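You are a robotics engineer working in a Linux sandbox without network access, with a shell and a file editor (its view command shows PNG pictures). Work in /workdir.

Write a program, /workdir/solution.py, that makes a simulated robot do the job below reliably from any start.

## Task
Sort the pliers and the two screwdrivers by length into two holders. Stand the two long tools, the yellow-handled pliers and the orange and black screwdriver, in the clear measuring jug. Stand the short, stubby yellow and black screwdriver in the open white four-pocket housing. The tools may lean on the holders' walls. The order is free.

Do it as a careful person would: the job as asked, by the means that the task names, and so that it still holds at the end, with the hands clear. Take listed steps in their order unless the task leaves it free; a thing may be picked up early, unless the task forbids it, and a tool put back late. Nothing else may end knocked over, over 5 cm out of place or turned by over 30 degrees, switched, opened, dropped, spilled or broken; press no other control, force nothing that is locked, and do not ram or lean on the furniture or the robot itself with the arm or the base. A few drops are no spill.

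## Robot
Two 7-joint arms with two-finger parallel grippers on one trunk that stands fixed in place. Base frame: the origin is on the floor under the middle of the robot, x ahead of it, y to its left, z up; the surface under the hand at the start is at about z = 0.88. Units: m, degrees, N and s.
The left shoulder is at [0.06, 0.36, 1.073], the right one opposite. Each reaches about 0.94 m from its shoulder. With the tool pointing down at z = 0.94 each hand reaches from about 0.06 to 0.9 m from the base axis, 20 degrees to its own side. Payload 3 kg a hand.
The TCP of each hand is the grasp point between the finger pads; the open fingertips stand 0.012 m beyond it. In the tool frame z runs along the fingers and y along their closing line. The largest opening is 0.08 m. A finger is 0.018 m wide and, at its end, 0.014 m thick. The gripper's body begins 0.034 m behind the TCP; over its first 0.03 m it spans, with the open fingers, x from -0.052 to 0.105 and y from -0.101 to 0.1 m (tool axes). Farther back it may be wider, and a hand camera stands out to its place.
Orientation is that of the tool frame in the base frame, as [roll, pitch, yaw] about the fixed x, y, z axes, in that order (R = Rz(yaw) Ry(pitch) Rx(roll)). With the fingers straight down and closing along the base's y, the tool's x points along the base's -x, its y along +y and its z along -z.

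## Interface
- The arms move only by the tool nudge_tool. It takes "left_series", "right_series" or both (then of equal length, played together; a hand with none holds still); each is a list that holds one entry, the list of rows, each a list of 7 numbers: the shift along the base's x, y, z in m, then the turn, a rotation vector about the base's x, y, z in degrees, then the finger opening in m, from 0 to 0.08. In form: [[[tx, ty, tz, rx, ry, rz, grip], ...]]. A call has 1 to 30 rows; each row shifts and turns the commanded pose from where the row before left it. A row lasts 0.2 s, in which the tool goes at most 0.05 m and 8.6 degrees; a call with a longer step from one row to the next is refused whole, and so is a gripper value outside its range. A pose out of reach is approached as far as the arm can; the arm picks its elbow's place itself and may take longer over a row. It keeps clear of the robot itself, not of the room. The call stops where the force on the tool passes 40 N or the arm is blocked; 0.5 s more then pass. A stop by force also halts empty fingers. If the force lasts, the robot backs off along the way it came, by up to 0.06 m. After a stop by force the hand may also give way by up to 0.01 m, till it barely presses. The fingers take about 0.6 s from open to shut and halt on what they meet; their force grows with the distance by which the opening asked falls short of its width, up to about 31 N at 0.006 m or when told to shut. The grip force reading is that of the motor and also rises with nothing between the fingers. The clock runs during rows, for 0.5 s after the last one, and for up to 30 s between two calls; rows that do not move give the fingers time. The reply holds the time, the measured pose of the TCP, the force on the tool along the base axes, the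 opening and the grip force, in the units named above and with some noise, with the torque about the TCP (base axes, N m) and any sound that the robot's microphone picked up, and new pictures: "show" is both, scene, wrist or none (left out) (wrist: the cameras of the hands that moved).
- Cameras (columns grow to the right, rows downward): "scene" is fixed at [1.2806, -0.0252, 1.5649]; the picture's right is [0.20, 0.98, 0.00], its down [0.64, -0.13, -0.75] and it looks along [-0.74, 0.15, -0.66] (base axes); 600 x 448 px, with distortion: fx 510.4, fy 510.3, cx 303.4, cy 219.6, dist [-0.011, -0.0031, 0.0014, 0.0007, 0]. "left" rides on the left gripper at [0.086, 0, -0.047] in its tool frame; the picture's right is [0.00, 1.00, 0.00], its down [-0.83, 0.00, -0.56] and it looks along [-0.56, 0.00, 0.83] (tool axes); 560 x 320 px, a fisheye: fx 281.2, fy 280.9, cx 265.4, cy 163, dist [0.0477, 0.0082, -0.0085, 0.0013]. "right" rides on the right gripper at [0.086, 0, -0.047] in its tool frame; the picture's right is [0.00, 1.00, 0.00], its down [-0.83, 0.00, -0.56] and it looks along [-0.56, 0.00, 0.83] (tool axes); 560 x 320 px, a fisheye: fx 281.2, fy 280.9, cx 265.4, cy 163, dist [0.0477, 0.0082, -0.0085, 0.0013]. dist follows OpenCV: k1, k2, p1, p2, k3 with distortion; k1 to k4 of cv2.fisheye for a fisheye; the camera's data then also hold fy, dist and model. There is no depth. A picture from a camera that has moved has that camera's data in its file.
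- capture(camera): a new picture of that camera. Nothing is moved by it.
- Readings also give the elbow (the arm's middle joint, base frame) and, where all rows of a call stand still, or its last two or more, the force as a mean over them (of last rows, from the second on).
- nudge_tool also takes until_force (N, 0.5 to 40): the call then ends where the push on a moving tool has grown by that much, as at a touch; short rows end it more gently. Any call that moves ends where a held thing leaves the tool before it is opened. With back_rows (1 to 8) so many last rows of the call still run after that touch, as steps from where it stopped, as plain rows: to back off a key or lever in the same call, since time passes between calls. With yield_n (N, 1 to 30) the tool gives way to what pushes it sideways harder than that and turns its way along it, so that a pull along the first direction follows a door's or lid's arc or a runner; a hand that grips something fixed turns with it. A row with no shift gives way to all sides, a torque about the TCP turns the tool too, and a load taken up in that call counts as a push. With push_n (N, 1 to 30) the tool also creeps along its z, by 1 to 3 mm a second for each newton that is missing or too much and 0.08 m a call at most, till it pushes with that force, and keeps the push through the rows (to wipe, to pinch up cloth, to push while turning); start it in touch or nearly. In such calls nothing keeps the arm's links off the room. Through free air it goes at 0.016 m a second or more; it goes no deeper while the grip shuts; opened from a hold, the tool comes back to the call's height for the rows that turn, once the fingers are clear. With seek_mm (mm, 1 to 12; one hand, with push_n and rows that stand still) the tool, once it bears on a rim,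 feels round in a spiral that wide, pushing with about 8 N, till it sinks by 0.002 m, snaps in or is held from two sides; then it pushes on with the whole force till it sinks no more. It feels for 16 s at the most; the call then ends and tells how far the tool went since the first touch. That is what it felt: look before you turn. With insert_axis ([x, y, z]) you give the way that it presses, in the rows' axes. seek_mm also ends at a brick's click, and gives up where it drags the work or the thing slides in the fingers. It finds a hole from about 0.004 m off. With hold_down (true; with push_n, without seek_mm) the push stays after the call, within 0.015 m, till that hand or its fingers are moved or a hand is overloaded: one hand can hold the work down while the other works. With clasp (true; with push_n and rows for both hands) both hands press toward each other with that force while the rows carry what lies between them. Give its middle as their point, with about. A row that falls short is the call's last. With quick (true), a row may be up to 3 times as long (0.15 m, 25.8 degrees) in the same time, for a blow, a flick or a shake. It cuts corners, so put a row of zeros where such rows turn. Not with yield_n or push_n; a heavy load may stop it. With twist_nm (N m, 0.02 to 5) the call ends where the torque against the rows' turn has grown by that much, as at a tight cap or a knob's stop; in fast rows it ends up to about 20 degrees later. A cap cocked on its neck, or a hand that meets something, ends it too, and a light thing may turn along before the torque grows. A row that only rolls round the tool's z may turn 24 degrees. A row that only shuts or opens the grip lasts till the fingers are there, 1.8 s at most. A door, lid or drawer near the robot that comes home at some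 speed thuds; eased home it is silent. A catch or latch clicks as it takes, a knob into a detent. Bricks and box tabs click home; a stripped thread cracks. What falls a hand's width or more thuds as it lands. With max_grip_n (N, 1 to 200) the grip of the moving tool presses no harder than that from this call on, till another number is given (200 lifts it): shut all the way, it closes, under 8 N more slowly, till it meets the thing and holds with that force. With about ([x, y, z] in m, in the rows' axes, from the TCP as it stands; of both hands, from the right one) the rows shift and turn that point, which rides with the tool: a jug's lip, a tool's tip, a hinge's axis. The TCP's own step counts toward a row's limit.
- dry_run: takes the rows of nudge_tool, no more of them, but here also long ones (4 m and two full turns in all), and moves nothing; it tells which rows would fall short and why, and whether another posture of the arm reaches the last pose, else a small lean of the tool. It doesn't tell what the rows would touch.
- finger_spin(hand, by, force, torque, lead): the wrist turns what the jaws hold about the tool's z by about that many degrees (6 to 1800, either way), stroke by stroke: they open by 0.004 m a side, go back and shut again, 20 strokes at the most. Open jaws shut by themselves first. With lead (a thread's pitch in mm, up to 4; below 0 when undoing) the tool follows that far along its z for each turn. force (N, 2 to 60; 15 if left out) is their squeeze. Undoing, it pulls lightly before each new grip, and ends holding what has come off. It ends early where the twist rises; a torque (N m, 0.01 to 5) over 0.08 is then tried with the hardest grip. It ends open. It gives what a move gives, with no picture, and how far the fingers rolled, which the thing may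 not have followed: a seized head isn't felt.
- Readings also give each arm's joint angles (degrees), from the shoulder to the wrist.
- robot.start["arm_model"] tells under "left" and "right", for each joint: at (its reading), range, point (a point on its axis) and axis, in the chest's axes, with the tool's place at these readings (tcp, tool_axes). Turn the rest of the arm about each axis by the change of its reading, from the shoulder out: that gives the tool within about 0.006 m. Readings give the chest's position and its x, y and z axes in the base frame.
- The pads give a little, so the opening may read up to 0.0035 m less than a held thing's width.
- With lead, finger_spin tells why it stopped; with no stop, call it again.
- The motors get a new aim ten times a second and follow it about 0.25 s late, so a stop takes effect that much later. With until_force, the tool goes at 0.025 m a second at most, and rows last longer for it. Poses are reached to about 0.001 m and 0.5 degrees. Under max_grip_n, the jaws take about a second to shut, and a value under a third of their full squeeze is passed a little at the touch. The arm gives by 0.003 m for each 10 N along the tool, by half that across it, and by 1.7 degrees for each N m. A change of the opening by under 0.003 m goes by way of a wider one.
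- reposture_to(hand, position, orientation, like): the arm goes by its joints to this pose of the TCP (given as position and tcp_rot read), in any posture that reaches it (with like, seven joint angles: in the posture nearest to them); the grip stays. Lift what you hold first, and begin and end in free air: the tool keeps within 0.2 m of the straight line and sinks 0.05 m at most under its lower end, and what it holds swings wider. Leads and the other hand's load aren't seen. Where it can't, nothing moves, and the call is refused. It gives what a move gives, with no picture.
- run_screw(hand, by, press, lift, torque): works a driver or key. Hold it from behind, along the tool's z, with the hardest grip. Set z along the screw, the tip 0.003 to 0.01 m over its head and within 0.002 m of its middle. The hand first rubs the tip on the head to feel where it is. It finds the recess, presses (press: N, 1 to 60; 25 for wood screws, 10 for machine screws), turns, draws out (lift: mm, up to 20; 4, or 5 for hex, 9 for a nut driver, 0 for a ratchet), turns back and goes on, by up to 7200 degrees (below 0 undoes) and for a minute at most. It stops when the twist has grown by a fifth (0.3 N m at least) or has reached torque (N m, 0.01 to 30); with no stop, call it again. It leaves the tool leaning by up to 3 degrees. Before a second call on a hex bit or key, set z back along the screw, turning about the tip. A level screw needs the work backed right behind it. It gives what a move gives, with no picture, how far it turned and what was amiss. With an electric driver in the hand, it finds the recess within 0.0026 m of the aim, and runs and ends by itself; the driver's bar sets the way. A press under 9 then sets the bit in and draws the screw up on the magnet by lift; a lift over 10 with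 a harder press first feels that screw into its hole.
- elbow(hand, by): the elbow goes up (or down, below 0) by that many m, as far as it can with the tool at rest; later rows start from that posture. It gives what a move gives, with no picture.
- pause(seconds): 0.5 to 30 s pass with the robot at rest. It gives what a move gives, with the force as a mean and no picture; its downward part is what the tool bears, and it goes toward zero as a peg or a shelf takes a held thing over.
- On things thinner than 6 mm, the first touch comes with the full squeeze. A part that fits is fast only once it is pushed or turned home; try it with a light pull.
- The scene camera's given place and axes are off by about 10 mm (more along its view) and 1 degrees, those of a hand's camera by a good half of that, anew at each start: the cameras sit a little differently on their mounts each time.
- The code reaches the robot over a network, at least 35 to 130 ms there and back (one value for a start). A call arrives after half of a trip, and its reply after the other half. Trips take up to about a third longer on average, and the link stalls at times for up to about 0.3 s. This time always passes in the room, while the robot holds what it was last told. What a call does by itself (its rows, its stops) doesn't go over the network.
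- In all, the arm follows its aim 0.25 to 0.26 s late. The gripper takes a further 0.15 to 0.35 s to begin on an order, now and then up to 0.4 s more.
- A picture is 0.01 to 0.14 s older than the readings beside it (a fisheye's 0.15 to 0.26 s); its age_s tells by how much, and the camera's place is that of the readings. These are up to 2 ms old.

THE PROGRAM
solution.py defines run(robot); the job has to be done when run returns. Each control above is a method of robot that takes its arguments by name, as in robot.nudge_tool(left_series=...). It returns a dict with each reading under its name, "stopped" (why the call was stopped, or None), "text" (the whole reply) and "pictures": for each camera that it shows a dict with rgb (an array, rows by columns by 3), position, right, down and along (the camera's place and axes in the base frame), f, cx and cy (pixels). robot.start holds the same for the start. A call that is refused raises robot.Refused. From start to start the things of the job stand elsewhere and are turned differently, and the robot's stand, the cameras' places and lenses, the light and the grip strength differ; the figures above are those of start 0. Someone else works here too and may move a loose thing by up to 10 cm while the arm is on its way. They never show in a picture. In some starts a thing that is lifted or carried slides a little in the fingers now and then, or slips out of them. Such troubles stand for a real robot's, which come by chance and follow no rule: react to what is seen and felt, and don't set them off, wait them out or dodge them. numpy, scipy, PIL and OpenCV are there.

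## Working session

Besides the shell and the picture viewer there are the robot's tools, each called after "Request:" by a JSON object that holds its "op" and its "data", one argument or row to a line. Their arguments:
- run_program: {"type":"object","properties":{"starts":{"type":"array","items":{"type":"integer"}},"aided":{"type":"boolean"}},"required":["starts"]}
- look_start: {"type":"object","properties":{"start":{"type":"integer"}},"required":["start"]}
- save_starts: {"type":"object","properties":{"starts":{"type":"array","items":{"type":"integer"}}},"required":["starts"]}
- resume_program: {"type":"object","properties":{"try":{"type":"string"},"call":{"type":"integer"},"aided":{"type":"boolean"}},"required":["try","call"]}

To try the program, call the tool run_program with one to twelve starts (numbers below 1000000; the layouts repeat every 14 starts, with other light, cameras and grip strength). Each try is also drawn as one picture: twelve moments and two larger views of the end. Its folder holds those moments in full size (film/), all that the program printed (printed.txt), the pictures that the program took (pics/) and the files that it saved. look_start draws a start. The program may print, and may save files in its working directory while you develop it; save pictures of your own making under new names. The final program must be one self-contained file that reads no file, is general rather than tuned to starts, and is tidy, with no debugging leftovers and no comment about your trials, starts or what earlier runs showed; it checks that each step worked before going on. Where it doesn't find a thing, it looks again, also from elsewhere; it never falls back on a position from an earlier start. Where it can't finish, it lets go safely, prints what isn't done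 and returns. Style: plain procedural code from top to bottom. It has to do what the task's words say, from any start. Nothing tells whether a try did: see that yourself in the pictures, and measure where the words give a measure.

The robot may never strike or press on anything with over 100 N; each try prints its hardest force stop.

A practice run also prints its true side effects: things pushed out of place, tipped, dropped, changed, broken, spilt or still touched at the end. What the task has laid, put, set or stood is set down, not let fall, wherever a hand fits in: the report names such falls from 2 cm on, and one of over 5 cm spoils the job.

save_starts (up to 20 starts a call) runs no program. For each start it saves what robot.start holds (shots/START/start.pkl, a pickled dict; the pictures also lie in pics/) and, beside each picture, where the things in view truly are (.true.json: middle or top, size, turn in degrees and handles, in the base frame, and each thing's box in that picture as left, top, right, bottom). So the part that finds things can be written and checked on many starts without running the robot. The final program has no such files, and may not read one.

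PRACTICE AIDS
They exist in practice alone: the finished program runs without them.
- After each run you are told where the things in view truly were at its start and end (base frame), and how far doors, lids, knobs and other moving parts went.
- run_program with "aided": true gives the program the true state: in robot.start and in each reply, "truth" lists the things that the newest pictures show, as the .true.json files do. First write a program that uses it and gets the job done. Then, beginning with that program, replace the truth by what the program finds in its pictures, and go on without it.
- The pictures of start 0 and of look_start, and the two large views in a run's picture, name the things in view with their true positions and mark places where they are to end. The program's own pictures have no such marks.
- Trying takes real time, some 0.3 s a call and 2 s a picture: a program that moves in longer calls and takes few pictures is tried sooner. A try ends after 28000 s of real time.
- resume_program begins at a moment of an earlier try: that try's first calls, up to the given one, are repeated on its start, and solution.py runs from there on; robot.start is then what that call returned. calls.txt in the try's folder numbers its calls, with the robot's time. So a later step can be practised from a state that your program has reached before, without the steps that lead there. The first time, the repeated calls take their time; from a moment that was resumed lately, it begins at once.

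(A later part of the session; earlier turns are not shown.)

```bash
cd /workdir; ls; ls runs | tail -30; grep -H "standing stubby\|survey stubby" runs/036_start*/trace.txt | cut -c1-230 | head -80
```

```text
build.sh
dev
pics
runs
shots
solution.py
src
start0
028_start101
028_start102
028_start103
028_start104
028_start105
028_start106
028_start107
028_start108
028_start109
028_start110
028_start111
029_start107
030_start108
031_start111
032_start109
033_start107
034_start111
035_start108
036_start112
036_start113
036_start114
036_start115
036_start116
036_start117
036_start118
036_start119
036_start121
036_start122
036_start123
036_start125
runs/036_start112/trace.txt:  53.3 c35 p13 survey stubby screwdriver 1.409 [0.4888 0.1580 0.8975 yaw -33.9 inc 7.0]
runs/036_start112/trace.txt: 104.9 c67 p24 standing stubby screwdriver 0.7845 [0.7009 0.0782 0.9514 yaw -69.5 inc 45.2] True
runs/036_start112/trace.txt: 274.9 c173 p53 survey stubby screwdriver 1.032 [0.6987 0.0807 0.9511 yaw -60.7 inc 45.0]
runs/036_start112/trace.txt: 356.2 c219 p68 survey stubby screwdriver 1.013 [0.6962 0.0778 0.9547 yaw -50.5 inc 48.1]
runs/036_start112/trace.txt: 467.9 c282 p86 survey stubby screwdriver 1.036 [0.7002 0.0852 0.9435 yaw -64.6 inc 38.8]
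runs/036_start112/trace.txt: 617.8 c371 p113 survey stubby screwdriver 0.9271 [0.7011 0.0857 0.9424 yaw -65.2 inc 37.9]
runs/036_start112/trace.txt: 683.4 c402 p126 survey stubby screwdriver 0.9325 [0.7008 0.0859 0.9423 yaw -64.8 inc 37.9]
runs/036_start113/trace.txt:  53.9 c35 p13 survey stubby screwdriver 1.584 [0.5150 0.1418 0.8975 yaw -29.1 inc 7.0]
runs/036_start113/trace.txt: 149.1 c90 p31 survey stubby screwdriver 1.439 [0.6755 -0.2449 0.8975 yaw -175.3 inc 7.0]
runs/036_start113/trace.txt: 200.7 c121 p42 standing stubby screwdriver 0.9846 [0.7049 -0.0021 0.9481 yaw -125.3 inc 42.4] False
runs/036_start113/trace.txt: 262.1 c157 p55 survey stubby screwdriver 1.098 [0.7048 0.0018 0.9485 yaw -106.7 inc 42.7]
runs/036_start113/trace.txt: 339.3 c202 p70 survey stubby screwdriver 1.112 [0.7065 0.0017 0.9472 yaw -111.4 inc 41.7]
runs/036_start113/trace.txt: 414.6 c246 p85 survey stubby screwdriver 1.102 [0.7081 0.0035 0.9447 yaw -111.1 inc 39.7]
runs/036_start113/trace.txt: 663.9 c393 p126 survey stubby screwdriver 1.091 [0.7053 0.0019 0.9492 yaw -107.4 inc 43.3]
runs/036_start114/trace.txt:  52.4 c35 p13 survey stubby screwdriver 1.394 [0.6170 0.1653 0.8975 yaw -18.5 inc 7.0]
runs/036_start114/trace.txt: 126.6 c78 p28 survey stubby screwdriver 1.435 [0.6653 0.1989 0.8975 yaw -23.2 inc 7.0]
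runs/036_start114/trace.txt: 205.8 c124 p43 survey stubby screwdriver 1.372 [0.6618 0.1973 0.8975 yaw -17.6 inc 7.0]
runs/036_start114/trace.txt: 292.8 c180 p57 standing stubby screwdriver 1.183 [0.8242 -0.1141 0.9746 yaw 50.1 inc 72.5] True
runs/036_start114/trace.txt: 382.5 c233 p72 survey stubby screwdriver 0.9451 [0.8213 -0.1139 0.9718 yaw 22.7 inc 67.6]
runs/036_start114/trace.txt: 581.6 c355 p110 survey stubby screwdriver 0.9584 [0.8214 -0.1140 0.9711 yaw 27.3 inc 66.5]
runs/036_start115/trace.txt:  53.5 c35 p13 survey stubby screwdriver 1.277 [0.5974 0.1420 0.8975 yaw 17.9 inc 7.0]
runs/036_start115/trace.txt: 131.7 c78 p28 survey stubby screwdriver 1.364 [0.6667 0.2055 0.8975 yaw 13.2 inc 7.0]
runs/036_start115/trace.txt: 184.8 c109 p39 standing stubby screwdriver 0.8158 [0.7252 0.0010 0.9726 yaw 40.9 inc 68.9] True
runs/036_start115/trace.txt: 399.8 c241 p77 survey stubby screwdriver 0.8984 [0.7308 0.0037 0.9752 yaw 44.5 inc 73.7]
runs/036_start116/trace.txt:  53.6 c35 p13 survey stubby screwdriver 1.505 [0.6127 0.0392 0.8975 yaw 175.6 inc 7.0]
runs/036_start116/trace.txt: 106.7 c67 p24 standing stubby screwdriver 1.03 [0.7338 -0.0363 0.9730 yaw 134.3 inc 69.5] True
runs/036_start116/trace.txt: 312.8 c197 p62 survey stubby screwdriver 1.107 [0.7405 -0.0037 0.9473 yaw -130.5 inc 41.7]
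runs/036_start116/trace.txt: 372.4 c228 p75 survey stubby screwdriver 1.1 [0.7406 -0.0027 0.9461 yaw -131.3 inc 40.8]
runs/036_start116/trace.txt: 433.0 c259 p88 survey stubby screwdriver 1.139 [0.7409 -0.0024 0.9449 yaw -131.5 inc 39.8]
runs/036_start116/trace.txt: 493.8 c290 p101 survey stubby screwdriver 1.14 [0.7395 -0.0027 0.9484 yaw -131.4 inc 42.7]
runs/036_start116/trace.txt: 576.0 c336 p116 survey stubby screwdriver 1.132 [0.7398 -0.0029 0.9474 yaw -130.6 inc 41.9]
runs/036_start116/trace.txt: 640.4 c367 p129 survey stubby screwdriver 1.132 [0.7396 -0.0034 0.9482 yaw -130.6 inc 42.5]
runs/036_start117/trace.txt:  53.8 c35 p13 survey stubby screwdriver 1.349 [0.4197 0.1567 0.8975 yaw -12.0 inc 7.0]
runs/036_start117/trace.txt: 103.9 c66 p24 standing stubby screwdriver 0.7894 [0.6609 0.0116 0.9392 yaw -74.3 inc 35.5] False
runs/036_start117/trace.txt: 160.3 c102 p37 survey stubby screwdriver 1.027 [0.6569 0.0224 0.9513 yaw -49.3 inc 45.1]
runs/036_start117/trace.txt: 284.5 c169 p55 survey stubby screwdriver 1.025 [0.6616 0.0286 0.9423 yaw -61.2 inc 37.8]
runs/036_start117/trace.txt: 362.9 c214 p70 survey stubby screwdriver 1.024 [0.6606 0.0237 0.9520 yaw -60.3 inc 45.7]
runs/036_start117/trace.txt: 460.1 c256 p83 survey stubby screwdriver 1.064 [0.6604 0.0245 0.9529 yaw -59.5 inc 46.5]
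runs/036_start117/trace.txt: 569.4 c315 p98 survey stubby screwdriver 0.8756 [0.6620 0.0250 0.9522 yaw -60.5 inc 45.9]
runs/036_start117/trace.txt: 674.7 c386 p122 survey stubby screwdriver 1.022 [0.6581 0.0243 0.9493 yaw -51.6 inc 43.4]
runs/036_start117/trace.txt: 830.2 c473 p149 survey stubby screwdriver 1.062 [0.6599 0.0243 0.9533 yaw -59.0 inc 46.8]
runs/036_start118/trace.txt:  55.6 c35 p13 survey stubby screwdriver 1.378 [0.4903 -0.1014 0.8975 yaw 62.1 inc 7.0]
runs/036_start118/trace.txt: 113.8 c69 p24 standing stubby screwdriver 1.108 [0.6308 -0.1258 0.9714 yaw 31.5 inc 66.9] True
runs/036_start118/trace.txt: 257.0 c153 p50 survey stubby screwdriver 1.004 [0.6301 -0.1306 0.9697 yaw 38.1 inc 64.4]
runs/036_start118/trace.txt: 345.8 c198 p65 survey stubby screwdriver 1.03 [0.6303 -0.1311 0.9693 yaw 39.5 inc 63.9]
runs/036_start118/trace.txt: 460.1 c267 p83 survey stubby screwdriver 1.015 [0.6305 -0.1318 0.9692 yaw 42.5 inc 63.7]
runs/036_start118/trace.txt: 621.5 c359 p110 survey stubby screwdriver 0.9926 [0.6304 -0.1312 0.9697 yaw 38.8 inc 64.5]
runs/036_start119/trace.txt:  54.1 c35 p13 survey stubby screwdriver 1.298 [0.4982 0.0420 0.8975 yaw 109.6 inc 7.0]
runs/036_start119/trace.txt: 136.8 c81 p28 survey stubby screwdriver 1.329 [0.6247 -0.1052 0.8975 yaw 99.2 inc 7.0]
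runs/036_start119/trace.txt: 233.3 c141 p45 survey stubby screwdriver 0.8983 [0.6272 -0.1862 0.8975 yaw -81.4 inc 7.0]
runs/036_start119/trace.txt: 343.6 c207 p63 survey stubby screwdriver 1.27 [0.5924 -0.0753 0.8975 yaw -69.6 inc 7.0]
runs/036_start119/trace.txt: 394.6 c240 p74 standing stubby screwdriver 1.158 [0.7103 -0.0453 0.9584 yaw -30.8 inc 51.6] True
runs/036_start119/trace.txt: 602.4 c371 p106 survey stubby screwdriver 1.007 [0.7140 -0.0407 0.9540 yaw -42.5 inc 47.4]
runs/036_start119/trace.txt: 747.7 c460 p133 survey stubby screwdriver 1.002 [0.7142 -0.0404 0.9541 yaw -45.6 inc 47.5]
runs/036_start121/trace.txt:  54.6 c35 p13 survey stubby screwdriver 1.34 [0.4695 -0.1055 0.8975 yaw 47.1 inc 7.0]
runs/036_start121/trace.txt: 104.2 c66 p24 standing stubby screwdriver 1.155 [0.6677 -0.1244 0.9649 yaw 77.8 inc 58.4] True
runs/036_start121/trace.txt: 185.8 c116 p39 survey stubby screwdriver 1.108 [0.6704 -0.1282 0.9601 yaw 79.0 inc 53.2]
runs/036_start121/trace.txt: 321.9 c184 p57 survey stubby screwdriver 1.084 [0.6711 -0.1226 0.9674 yaw 78.6 inc 61.4]
runs/036_start121/trace.txt: 471.0 c267 p83 survey stubby screwdriver 1.121 [0.6728 -0.1278 0.9605 yaw 82.4 inc 53.7]
runs/036_start121/trace.txt: 558.0 c316 p98 survey stubby screwdriver 1.071 [0.6701 -0.1225 0.9672 yaw 76.8 inc 61.2]
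runs/036_start121/trace.txt: 714.5 c406 p125 survey stubby screwdriver 1.111 [0.6705 -0.1245 0.9646 yaw 78.5 inc 58.0]
runs/036_start122/trace.txt:  54.0 c35 p13 survey stubby screwdriver 1.397 [0.5132 0.1616 0.8975 yaw -116.4 inc 7.0]
runs/036_start122/trace.txt: 141.0 c80 p28 survey stubby screwdriver 1.493 [0.5693 0.2091 0.8975 yaw -117.7 inc 7.0]
runs/036_start122/trace.txt: 233.6 c121 p41 survey stubby screwdriver 1.445 [0.6279 0.2067 0.8975 yaw 165.3 inc 7.0]
runs/036_start122/trace.txt: 326.1 c177 p55 standing stubby screwdriver 1.019 [0.9045 -0.0205 0.9673 yaw 148.1 inc 61.2] True
runs/036_start122/trace.txt: 527.0 c300 p93 survey stubby screwdriver 1.259 [0.9053 -0.0201 0.9655 yaw 145.2 inc 59.1]
runs/036_start123/trace.txt:  53.0 c35 p13 survey stubby screwdriver 1.529 [0.5516 -0.0695 0.8975 yaw 62.5 inc 7.0]
runs/036_start123/trace.txt: 102.8 c68 p24 standing stubby screwdriver 1.127 [0.6762 -0.0979 0.9588 yaw 93.6 inc 52.0] True
runs/036_start123/trace.txt: 182.7 c115 p39 survey stubby screwdriver 1.224 [0.6735 -0.1020 0.9474 yaw 79.9 inc 41.9]
runs/036_start123/trace.txt: 268.6 c172 p53 standing stubby screwdriver 1.155 [0.6640 -0.1058 0.9653 yaw 80.2 inc 58.9] True
runs/036_start123/trace.txt: 476.5 c302 p91 survey stubby screwdriver 1.113 [0.6661 -0.1073 0.9645 yaw 74.0 inc 57.9]
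runs/036_start125/trace.txt:  53.0 c35 p13 survey stubby screwdriver 1.446 [0.5700 0.1464 0.8975 yaw 47.4 inc 7.0]
runs/036_start125/trace.txt: 108.7 c68 p24 standing stubby screwdriver 1.043 [0.7900 0.0236 0.9681 yaw -170.3 inc 62.3] True
runs/036_start125/trace.txt: 224.1 c137 p42 survey stubby screwdriver 1.127 [0.7883 0.0264 0.9691 yaw -150.3 inc 63.7]
runs/036_start125/trace.txt: 320.2 c190 p58 survey stubby screwdriver 1.225 [0.7919 0.0299 0.9628 yaw -146.3 inc 56.0]
runs/036_start125/trace.txt: 435.4 c254 p82 survey stubby screwdriver 1.238 [0.7915 0.0289 0.9632 yaw -146.8 inc 56.4]
runs/036_start125/trace.txt: 496.1 c285 p95 survey stubby screwdriver 1.259 [0.7907 0.0287 0.9645 yaw -147.7 inc 57.9]
```

```bash
cd /workdir; cat src/00_head.py; cat src/50_job.py
```

```text
"""Stand the pliers and the long screwdriver in the jug, and the stubby screwdriver in the housing."""
from collections import Counter
from functools import cache
from itertools import product

import cv2
import numpy as np
from scipy import ndimage
from scipy.optimize import least_squares
from scipy.spatial import KDTree
from scipy.spatial.distance import cdist
from scipy.spatial.transform import Rotation

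X, Y, Z = np.eye(3)
TABLE = 0.88
FLOOR = TABLE + 0.004  # inside both holders
RIMS = {"housing": TABLE + 0.05, "jug": TABLE + 0.145}
DULLED = {"housing": 0, "jug": 0.25}  # by how much less a tool matches the pictures when it stands in each
CARRY = TABLE + 0.035  # tools are carried above this, and higher where things stand
HIGH = TABLE + 0.16  # above both holders
OVERHEAD = TABLE + 0.24  # above all that stands on the bench
CORNER_LEAN = 15.0  # degrees by which a tool is leant into a corner of the housing
CORNER_GAP = 0.008  # how far short of that corner it is lowered
RELEASE = 0.012  # by how much the fingers open to let go in a holder
BENCH = (0.34, 1.08, -0.62, 0.66)  # searched area: x from, x to, y from, y to
SIDES = {"left": 1, "right": -1}
DOWNWARD = np.diag([1.0, -1.0, -1.0])
RANDOM = np.random.default_rng(0)

# Where the left hand takes its pictures of the bench, mirrored for the right: x, y, z, turn from rest, pitch.
VIEWPOINTS = [(0.56, 0.1, 1.2, 0, 0), (0.68, 0.02, 1.18, 50, 5), (0.76, 0.2, 1.18, 0, -5),
              (0.68, 0.22, 1.18, -85, 15), (0.64, 0.38, 1.2, 80, 25), (0.45, 0.42, 1.22, 0, 0)]

# A tool's frame has its origin at the butt, x toward the tip and z up as it lies; grips, the hinge and the painted
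# and dark bands are distances from the butt. On the bench its butt is at the height lying and its axis slopes down
# to the tip. typical is its usual match with a picture; the outline lists (distance, offset to both sides, radius).
TOOLS = {
    "stubby screwdriver": dict(
        holder="housing", paint="yellow", length=0.095, width=0.036, lying=0.0175, slope=7, hinge=0, typical=0.55,
        end_grips=[0.018], middle_grips=[0.024, 0.014, 0.033, 0.046],
        painted=[(0, 0.01), (0.042, 0.054)], dark=[(0.01, 0.042), (0.08, 0.095)],
        outline=[(0, 0, 0.006), (0.003, 0, 0.012), (0.01, 0, 0.0175), (0.03, 0, 0.017), (0.042, 0, 0.0135),
                 (0.053, 0, 0.0135), (0.055, 0, 0.003), (0.095, 0, 0.003)]),
    "pliers": dict(
        holder="jug", paint="yellow", length=0.173, width=0.055, lying=0.008, slope=0, hinge=0.138, typical=0.9,
        end_grips=[0.022, 0.017], middle_grips=[0.075, 0.09, 0.058, 0.04, 0.02],
        painted=[(0, 0.102)], dark=[],
        outline=[(0, 0.0205, 0.0055), (0.045, 0.0205, 0.0065), (0.06, 0.019, 0.0068), (0.08, 0.0165, 0.007),
                 (0.101, 0.0148, 0.0075), (0.104, 0.013, 0.004), (0.12, 0.006, 0.006), (0.158, 0.006, 0.006),
                 (0.173, 0.003, 0.004)]),
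    "long screwdriver": dict(
        holder="jug", paint="orange", length=0.204, width=0.034, lying=0.0165, slope=3.3, hinge=0, typical=0.7,
        end_grips=[0.028], middle_grips=[0.05, 0.04, 0.064, 0.09, 0.018],
        painted=[(0, 0.016), (0.078, 0.104)], dark=[(0.016, 0.078), (0.189, 0.204)],
        outline=[(0, 0, 0.006), (0.004, 0, 0.012), (0.014, 0, 0.0165), (0.058, 0, 0.016), (0.078, 0, 0.0125),
                 (0.102, 0, 0.0125), (0.105, 0, 0.003), (0.204, 0, 0.003)]),
}

STATE = {}  # the latest readings
ORDERED = {"left": 0.08, "right": 0.08}  # the opening that each hand was last told
HELD = {}  # for a hand that holds a tool: its name and its pose in the hand
WORLD = {"felt": np.zeros((0, 4))}  # each tool's pose, each holder's (x, y, yaw), the bench, things seen or felt on it
FAILED = Counter()  # how often a tool, hand and grip have come to nothing
MOUNT = {name: np.zeros(6) for name in ("scene", "left", "right")}  # shift and turn of each camera from its given place


# ---------------------------------------------------------------- looking

def look(robot, *cameras):
    hands = [(hand_pose(hand), STATE[hand + "_grip_width"]) for hand in SIDES]
    return [make_view(robot.capture(camera=camera)["pictures"][camera], camera, hands) for camera in cameras]


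def tour(robot, hands, lap):
    """Pictures of the bench from the scene camera and these hands; each lap takes them from other places."""
    views = []
    for hand in hands:
        park(robot, hand)
    for hand in hands:
        side = SIDES[hand]
        for x, y, z, swing, pitch in VIEWPOINTS:
            x, y, swing = x - (0, 0.08, 0)[lap], y + (0, 0, 0.1)[lap], swing + (0, 30, -25)[lap]
            move(robot, hand, [(np.array([x, side * y, z]), attitude(180 + side * swing, 0, pitch))])
            views += look(robot, hand)
        park(robot, hand)
    return views + look(robot, "scene")


def without_tools(views, names):
    """Copies of the views in which these tools, where they were last seen, are masked."""
    views = [dict(view, clear=view["clear"].copy()) for view in views]
    for view, name in product(views, names):
        ring = compass(np.arange(0, 360, 30))[:, :2] @ camera_pose(view)[1][:2]
        for sphere in tool_spheres(name, WORLD[name]):
            hide(view, sphere[:3] + (sphere[3] + 0.001) * ring)
    return views


def locate_tool(views, name):
    """Score and pose of a tool wherever it is: flat on the bench, in a holder, or on top of something."""
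    fits = [find_lying_tool(views, name)]
    if fits[0][0] < 0.8 or name in WORLD:
        fits += [find_standing_tool(views, name, holder) for holder in RIMS if holder in WORLD]
    if max(fit[0] for fit in fits) < 0.65:
        propped = [find_lying_tool(views, name, height) for height in (0.02, 0.045, 0.07)]
        fits += [(score, pose) for score, pose in propped if abs(pose[1][2, 0]) < 0.6]
    unmoved = [name in WORLD and apart(pose, WORLD[name])[0] < 0.04 for _, pose in fits]
    score, (butt, frame, spread) = fits[np.argmax([fit[0] for fit in fits] + 0.2 * np.array(unmoved))]
    across = unit(np.cross(Z, frame[:, 0]))
    if TOOLS[name]["hinge"]:
        across = frame[:, 1] * np.sign(frame[:, 1] @ across + 1e-9)
    return score, (butt, np.column_stack([frame[:, 0], across, np.cross(frame[:, 0], across)]), spread)


def map_clutter(views):
    """Spheres that cover the tops of all other things on the bench."""
    points = find_clutter(views)
    for name, spheres in known_spheres().items():
        axes, margin = (2, 0.02) if name in RIMS or is_standing(name) else (3, 0.008)
        points = points[(cdist(points[:, :axes], spheres[:, :axes]) - spheres[:, 3]).min(axis=1) > margin]
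    grid = level_grid(BENCH, 0, 0.008)
    cells = np.minimum(np.rint((points[:, :2] - grid[0, 0, :2]) / 0.008).astype(int), np.subtract(grid.shape[:2], 1))
    np.maximum.at(grid[..., 2], tuple(cells.T), points[:, 2])
    grid[..., 2] = ndimage.grey_closing(grid[..., 2], size=(10, 10))
    tops = grid[grid[..., 2] > 0]
    return np.column_stack([tops, np.full(len(tops), 0.002)])


def survey(robot):
    """Find the holders and the tools anew, looking from elsewhere for what is missing.

    While one hand holds a tool, the other looks only for the holders and for what stands in them.
    """
    tools = sorted((name for name in TOOLS if not HELD or is_standing(name)), key=lambda name: TOOLS[name]["hinge"])
    missing, views = [*RIMS, *tools], []
    for lap in range(3):
        views += tour(robot, [hand for hand in SIDES if hand not in HELD], lap)
        if "bench" not in WORLD:
            calibrate(views)
        for name in list(missing):
            if name in RIMS:
                score, found = find_holder(views, name)
            else:
                rest = without_tools(views, set(tools) - set(missing))
                score, found = find_standing_tool(rest, name, TOOLS[name]["holder"]) if HELD else locate_tool(rest, name)
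            trace("survey", name, score, found)
            if score > (0.55 if name in TOOLS else 0.18 if name in WORLD or lap == 2 else 0.27):
                WORLD[name] = found
                missing.remove(name)
        if not missing or (HELD and not set(missing) & set(RIMS)):
            break
    if not HELD:
        for name in missing:
            WORLD.pop(name, None)
        WORLD["clutter"] = map_clutter(views)
    if "bench" not in WORLD and known_spheres():
        extent = np.vstack(list(known_spheres().values()))[:, :2]
        WORLD["bench"] = extent.min(axis=0), extent.max(axis=0)


def confirm_tool(robot, name, hand):
    """Look with a hand's camera whether a tool still is where it was; gives its pose as seen now, or None."""
    score, found = fit_lying_tool(look(robot, hand), name, WORLD[name], 0.004, 3, False, least_seen=0.15)
    distance, angle = apart(found, WORLD[name])
    trace("confirm", name, score, found, distance, angle)
    if score > 0.6 and distance < 0.018 and angle < 15:
        return found
    print(f"Not seen where expected: the {name}.")
    return None


def confirm_holder(views, holder):
    score, found = fit_holder(views, holder, WORLD[holder], 0.003)
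    distance = np.linalg.norm(found[:2] - WORLD[holder][:2])
    trace("holder", holder, score, found, distance)
    return score > 0.13 and distance < 0.009


def measure_held(views, hand):
    """Take note if a tool has clearly slid or pivoted in the fingers; tells whether it was seen."""
    name, held = HELD[hand]
    pose = hand_pose(hand)
    expected = compose(pose, held)
    unmoved = fit_tool(views, name, expected, *pose, (0, 0, 0), (0, 0, 0), rounds=1)[0]
    score, found = max((fit_tool(views, name, expected, *pose, (shift, 0, shift), (0, angle, 0))
                        for shift, angle in ((0.002, 3), (0.008, 25))), key=lambda fit: fit[0])
    middle = TOOLS[name]["length"] / 2 * X, np.eye(3)
    distance, angle = apart(compose(found, middle), compose(expected, middle))
    trace("held", name, score, found, expected, unmoved, distance, angle)
    if score > max(0.55, 1.2 * unmoved) and (distance > 0.007 or angle > 7):
        print(f"Shifted in the fingers: the {name}.")
        HELD[hand] = name, compose(inverse(pose), found)
    return score > 0.55


def watch(robot, hand, target, working):
    """Aim a free hand's camera at a point from its own side, along the other hand's closing line if it can.

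    It keeps out of the room over and under the poses at which the other hand will be working.
    """
    flat = np.array([1, 1, 0, 1])
    taken = np.vstack([hand_spheres(other_hand(hand), pose) for pose in working]) * flat
    sideways = np.clip(SIDES[hand] * bearing(working[0][1][:, 1]) % 180, 60, 135)
    for distance, side in product((0.3, 0.34, 0.38, 0.43, 0.48), (sideways, 95, 120)):
        eye = target + distance * compass(SIDES[hand] * side) + max(0.17, OVERHEAD + 0.03 - target[2]) * Z
        axes = attitude(SIDES[hand] * side, 0, 34 - np.degrees(np.arctan2(distance, eye[2] - target[2])))
        pose = eye - axes @ (0.086, 0, -0.047), axes
        if np.isfinite(reach_cost(hand, pose)) and sphere_gap(hand_spheres(hand, pose) * flat, taken) > 0.045:
            path = find_route(robot, hand, pose)
            trace("watch", distance, side)
            if path and move(robot, hand, path):
                return


# ---------------------------------------------------------------- the job

def pick_up(robot, name, hand, grip, tipping):
    """Take hold of a tool, looking again from above it and before the fingers shut."""
    ORDERED[hand] = grasp_opening(name, grip)
    path = grasp_route(robot, name, WORLD[name], hand, grip, tipping)
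    seen = path and move(robot, hand, path) and confirm_tool(robot, name, hand)
    if not seen:
        return False
    WORLD[name] = seen
    goal = grasp_pose(name, seen, grip)
    move_gently(robot, hand, goal, 5)
    if not confirm_tool(robot, name, hand):
        return False
    if apart(hand_pose(hand), goal)[0] > 0.004:
        print(f"The fingers did not get down to the {name}.")
        if STATE["stopped"]:
            place, axes = hand_pose(hand)
            fingertips = place + (hand_parts(ORDERED[hand])[:2, :3] + 0.014 * Z) @ axes.T
            WORLD["felt"] = np.vstack([WORLD["felt"], np.column_stack([fingertips, (0.004, 0.004)])])
        return False
    set_fingers(robot, hand, 0)
    trace("shut", name, STATE[hand + "_grip_width"], STATE[hand + "_finger_force"])
    if not 0.6 < STATE[hand + "_grip_width"] / grasp_width(name, grip) < 1.3:
        print(f"The fingers did not shut on the {name}.")
        set_fingers(robot, hand, grasp_opening(name, grip))
        return False
    pose = hand_pose(hand)
    HELD[hand] = name, seated(seen, pose)
    return move(robot, hand, lifting_path(name, seen, pose, tipping), 0.02)


def put_down(robot, hand, grip, lying):
    """Lay the tool in a hand flat on the bench in a pose; the hand opens only once it is down."""
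    name = HELD[hand][0]
    pose = grasp_pose(name, lying, grip)
    path = carrying_route(robot, hand, raised(pose, TABLE + 0.02, HELD[hand]), [pose], HELD[hand])
    if not (path and move(robot, hand, path, 0.03)):
        return False
    move_gently(robot, hand, pose, 6)
    trace("laid", name, hand_pose(hand)[0] - pose[0])
    if hand not in HELD or hand_pose(hand)[0][2] > pose[0][2] + 0.012:
        return False
    del HELD[hand]
    set_fingers(robot, hand, grasp_opening(name, grip))
    WORLD[name] = lying
    seen = move(robot, hand, [shifted(hand_pose(hand), 0.1 * Z)], 0.02) and confirm_tool(robot, name, hand)
    WORLD[name] = seen or lying
    return bool(seen)


def nest_in_corner(robot, hand, gap):
    """Bring a tool that stands in the housing up to the end wall and the side wall, and set it down there.

    Let go short of them, it would swing over the rim, so it goes a little further than the gap calls for.
    """
    lifted, lengthwise = shifted(hand_pose(hand), 0.002 * Z), compass(WORLD["housing"][2])
    shift = 1.6 * gap
    move(robot, hand, [lifted, shifted(lifted, lengthwise * (shift @ lengthwise)), shifted(lifted, shift)], 0.003)
    move(robot, hand, [shifted(hand_pose(hand), -0.01 * Z)], 0.002, until_force=3)


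def lower_into_holder(robot, name, hand, stance):
    """From over its holder, lower a tool till it is felt to stand; tells whether it does."""
    holder = TOOLS[name]["holder"]
    entry, down, placed = insertion(name, stance, HELD[hand][1])
    way = unit(down[0] - entry[0])
    touched = not (move_gently(robot, hand, entry, 3) and move_gently(robot, hand, shifted(down, -0.008 * way), 3))
    trace("lowered", name, hand_pose(hand)[0] - down[0], touched)
    if hand not in HELD or apart(hand_pose(hand), down)[0] > 0.014:
        return False
    views = look(robot, other_hand(hand), hand, "scene")
    if not confirm_holder(views, holder) and find_holder(views, holder)[0] > 0.18:
        return False
    if not touched:
        move(robot, hand, [shifted(down, 0.012 * way)], 0.002, until_force=3)
    trace("touch", name, hand_pose(hand)[0] - down[0])
    if holder == "housing" and hand in HELD and STATE["stopped"]:
        nest_in_corner(robot, hand, placed[0] - down[0])
        trace("leant", name, hand_pose(hand)[0] - placed[0], STATE.get(hand + "_ft_force"))
    return hand in HELD and bool(STATE["stopped"])


def stand_up(robot, name, hand):
    """Stand the tool in a hand in its holder while the other hand watches; tells whether it is seen standing."""
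    holder, observer = TOOLS[name]["holder"], other_hand(hand)
    for _ in range(5):
        if hand not in HELD:
            return False
        held = HELD[hand][1]
        choice = choose_placement(robot, name, hand, held, placements(name, hand, held))
        if not choice:
            return False
        stance, path = choice
        trace("stance", name, hand, stance, hand_angles(hand, path[-1]), len(path))
        if not move(robot, hand, path, 0.03):
            continue
        watch(robot, observer, np.append(WORLD[holder][:2], (FLOOR + path[-1][0][2]) / 2), insertion(name, stance, held))
        views = look(robot, observer, hand, "scene")
        if not (still_holding(hand) and measure_held(views, hand)) or apart(HELD[hand][1], held)[1] > 7:
            park(robot, observer)
            continue
        if confirm_holder(views, holder) and lower_into_holder(robot, name, hand, stance):
            del HELD[hand]
            set_fingers(robot, hand, STATE[hand + "_grip_width"] + RELEASE)
            move(robot, hand, [shifted(hand_pose(hand), -0.06 * stance[1][:, 0])], 0.01)
            move(robot, hand, [raised(hand_pose(hand), OVERHEAD)])
            score, WORLD[name] = find_standing_tool(look(robot, observer, hand, "scene"), name, holder)
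            trace("standing", name, score, WORLD[name], is_standing(name))
            return score > 0.55 and is_standing(name)
        if hand in HELD:
            print(f"The {name} did not go into the {holder} as expected.")
            move(robot, hand, [insertion(name, stance, HELD[hand][1])[0]], 0.01)
            park(robot, observer)
            move_aside(robot, hand)
            survey(robot)
    return False


def move_aside(robot, hand):
    """Carry a tool out of the cameras' way, on the hand's own side and still over the bench."""
    if hand in HELD:
        pose, load = hand_pose(hand), HELD[hand]
        place = np.array([max(0.62, WORLD["bench"][0][0] + 0.15), 0.42 * SIDES[hand], TABLE])
        axes = attitude(180, 0, hand_angles(hand, pose)[2])
        place[2] = clearing_height(hand, (place, axes), load, CARRY)
        move(robot, hand, carrying_route(robot, hand, (place, axes), [], load) or [raised(pose, HIGH, load)], 0.03)


def lay_aside(robot, hand, grip):
    """Lay a tool that is still held on a free spot nearby; failing that, lower it where it is till it touches."""
    name = HELD[hand][0]
    spots, level = free_spots(name, 3000), level_pose(name)
    costs = grasp_cost(name, level, hand, grip, obstacles(name), False, spots) if len(spots[0]) else np.zeros(0)
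    for index in cheapest(costs + 3 * np.linalg.norm(spots[0] - hand_pose(hand)[0], axis=1), 8):
        if hand in HELD:
            put_down(robot, hand, grip, compose(pick(spots, index), level))
    if hand in HELD:
        pose = hand_pose(hand)
        move_gently(robot, hand, (np.append(pose[0][:2], TABLE + 0.018), pose[1]), 4)
        HELD.pop(hand, None)
        set_fingers(robot, hand, grasp_opening(name, grip))


def push_clear(robot, name):
    """Slide a tool that no hand can take away from its neighbours; tells whether there was a way to try that."""
    plan = WORLD[name][0][2] < TABLE + 0.025 and "jug" in WORLD and choose_push(robot, name)
    trace("push", name, plan and (plan[0], plan[2][0], plan[3][0], hand_angles(plan[0], plan[2])))
    if not plan:
        return False
    hand, path, start, end = plan
    set_fingers(robot, hand, 0)
    if move(robot, hand, path) and move(robot, hand, [start], 0.01, until_force=4):
        move(robot, hand, [end], 0.01, until_force=8)
        move(robot, hand, [shifted(hand_pose(hand), 0.01 * unit(start[0] - end[0]))], 0.005)
    return True


def advance(robot, name, hand, grip, spot):
    """Stand a tool in its holder, or lay it at a spot from which that can be done; tells whether all went well."""
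    done = pick_up(robot, name, hand, grip, not spot)
    done = done and (put_down(robot, hand, grip, spot) if spot else stand_up(robot, name, hand))
    if hand in HELD:
        park(robot, other_hand(hand))
        lay_aside(robot, hand, grip)
    FAILED[name, hand, grip] += 0 if done else 1
    return done


def run(robot):
    STATE.update(robot.start)
    survey(robot)
    tries, checked = dict.fromkeys(TOOLS, 18), True
    while True:
        waiting = [name for name, tool in TOOLS.items()
                   if tries[name] > 0 and name in WORLD and tool["holder"] in WORLD and not is_standing(name)]
        if checked and not waiting:
            break
        done = False
        for name in waiting:
            plan = choose_plan(robot, name)
            trace("way", name, plan)
            tries[name] -= 1
            if plan:
                done = advance(robot, name, *plan)
                break
            print(f"No hand can take the {name} from there.")
            if push_clear(robot, name):
                break
            tries[name] -= 4
        for hand in sorted(SIDES, key=lambda hand: hand_pose(hand)[0][2]):
            park(robot, hand)
        if not done:
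            survey(robot)
        checked = not done
    for name, tool in TOOLS.items():
        print(f"{'Done' if is_standing(name) else 'Not done'}: stand the {name} in the {tool['holder']}.")
```

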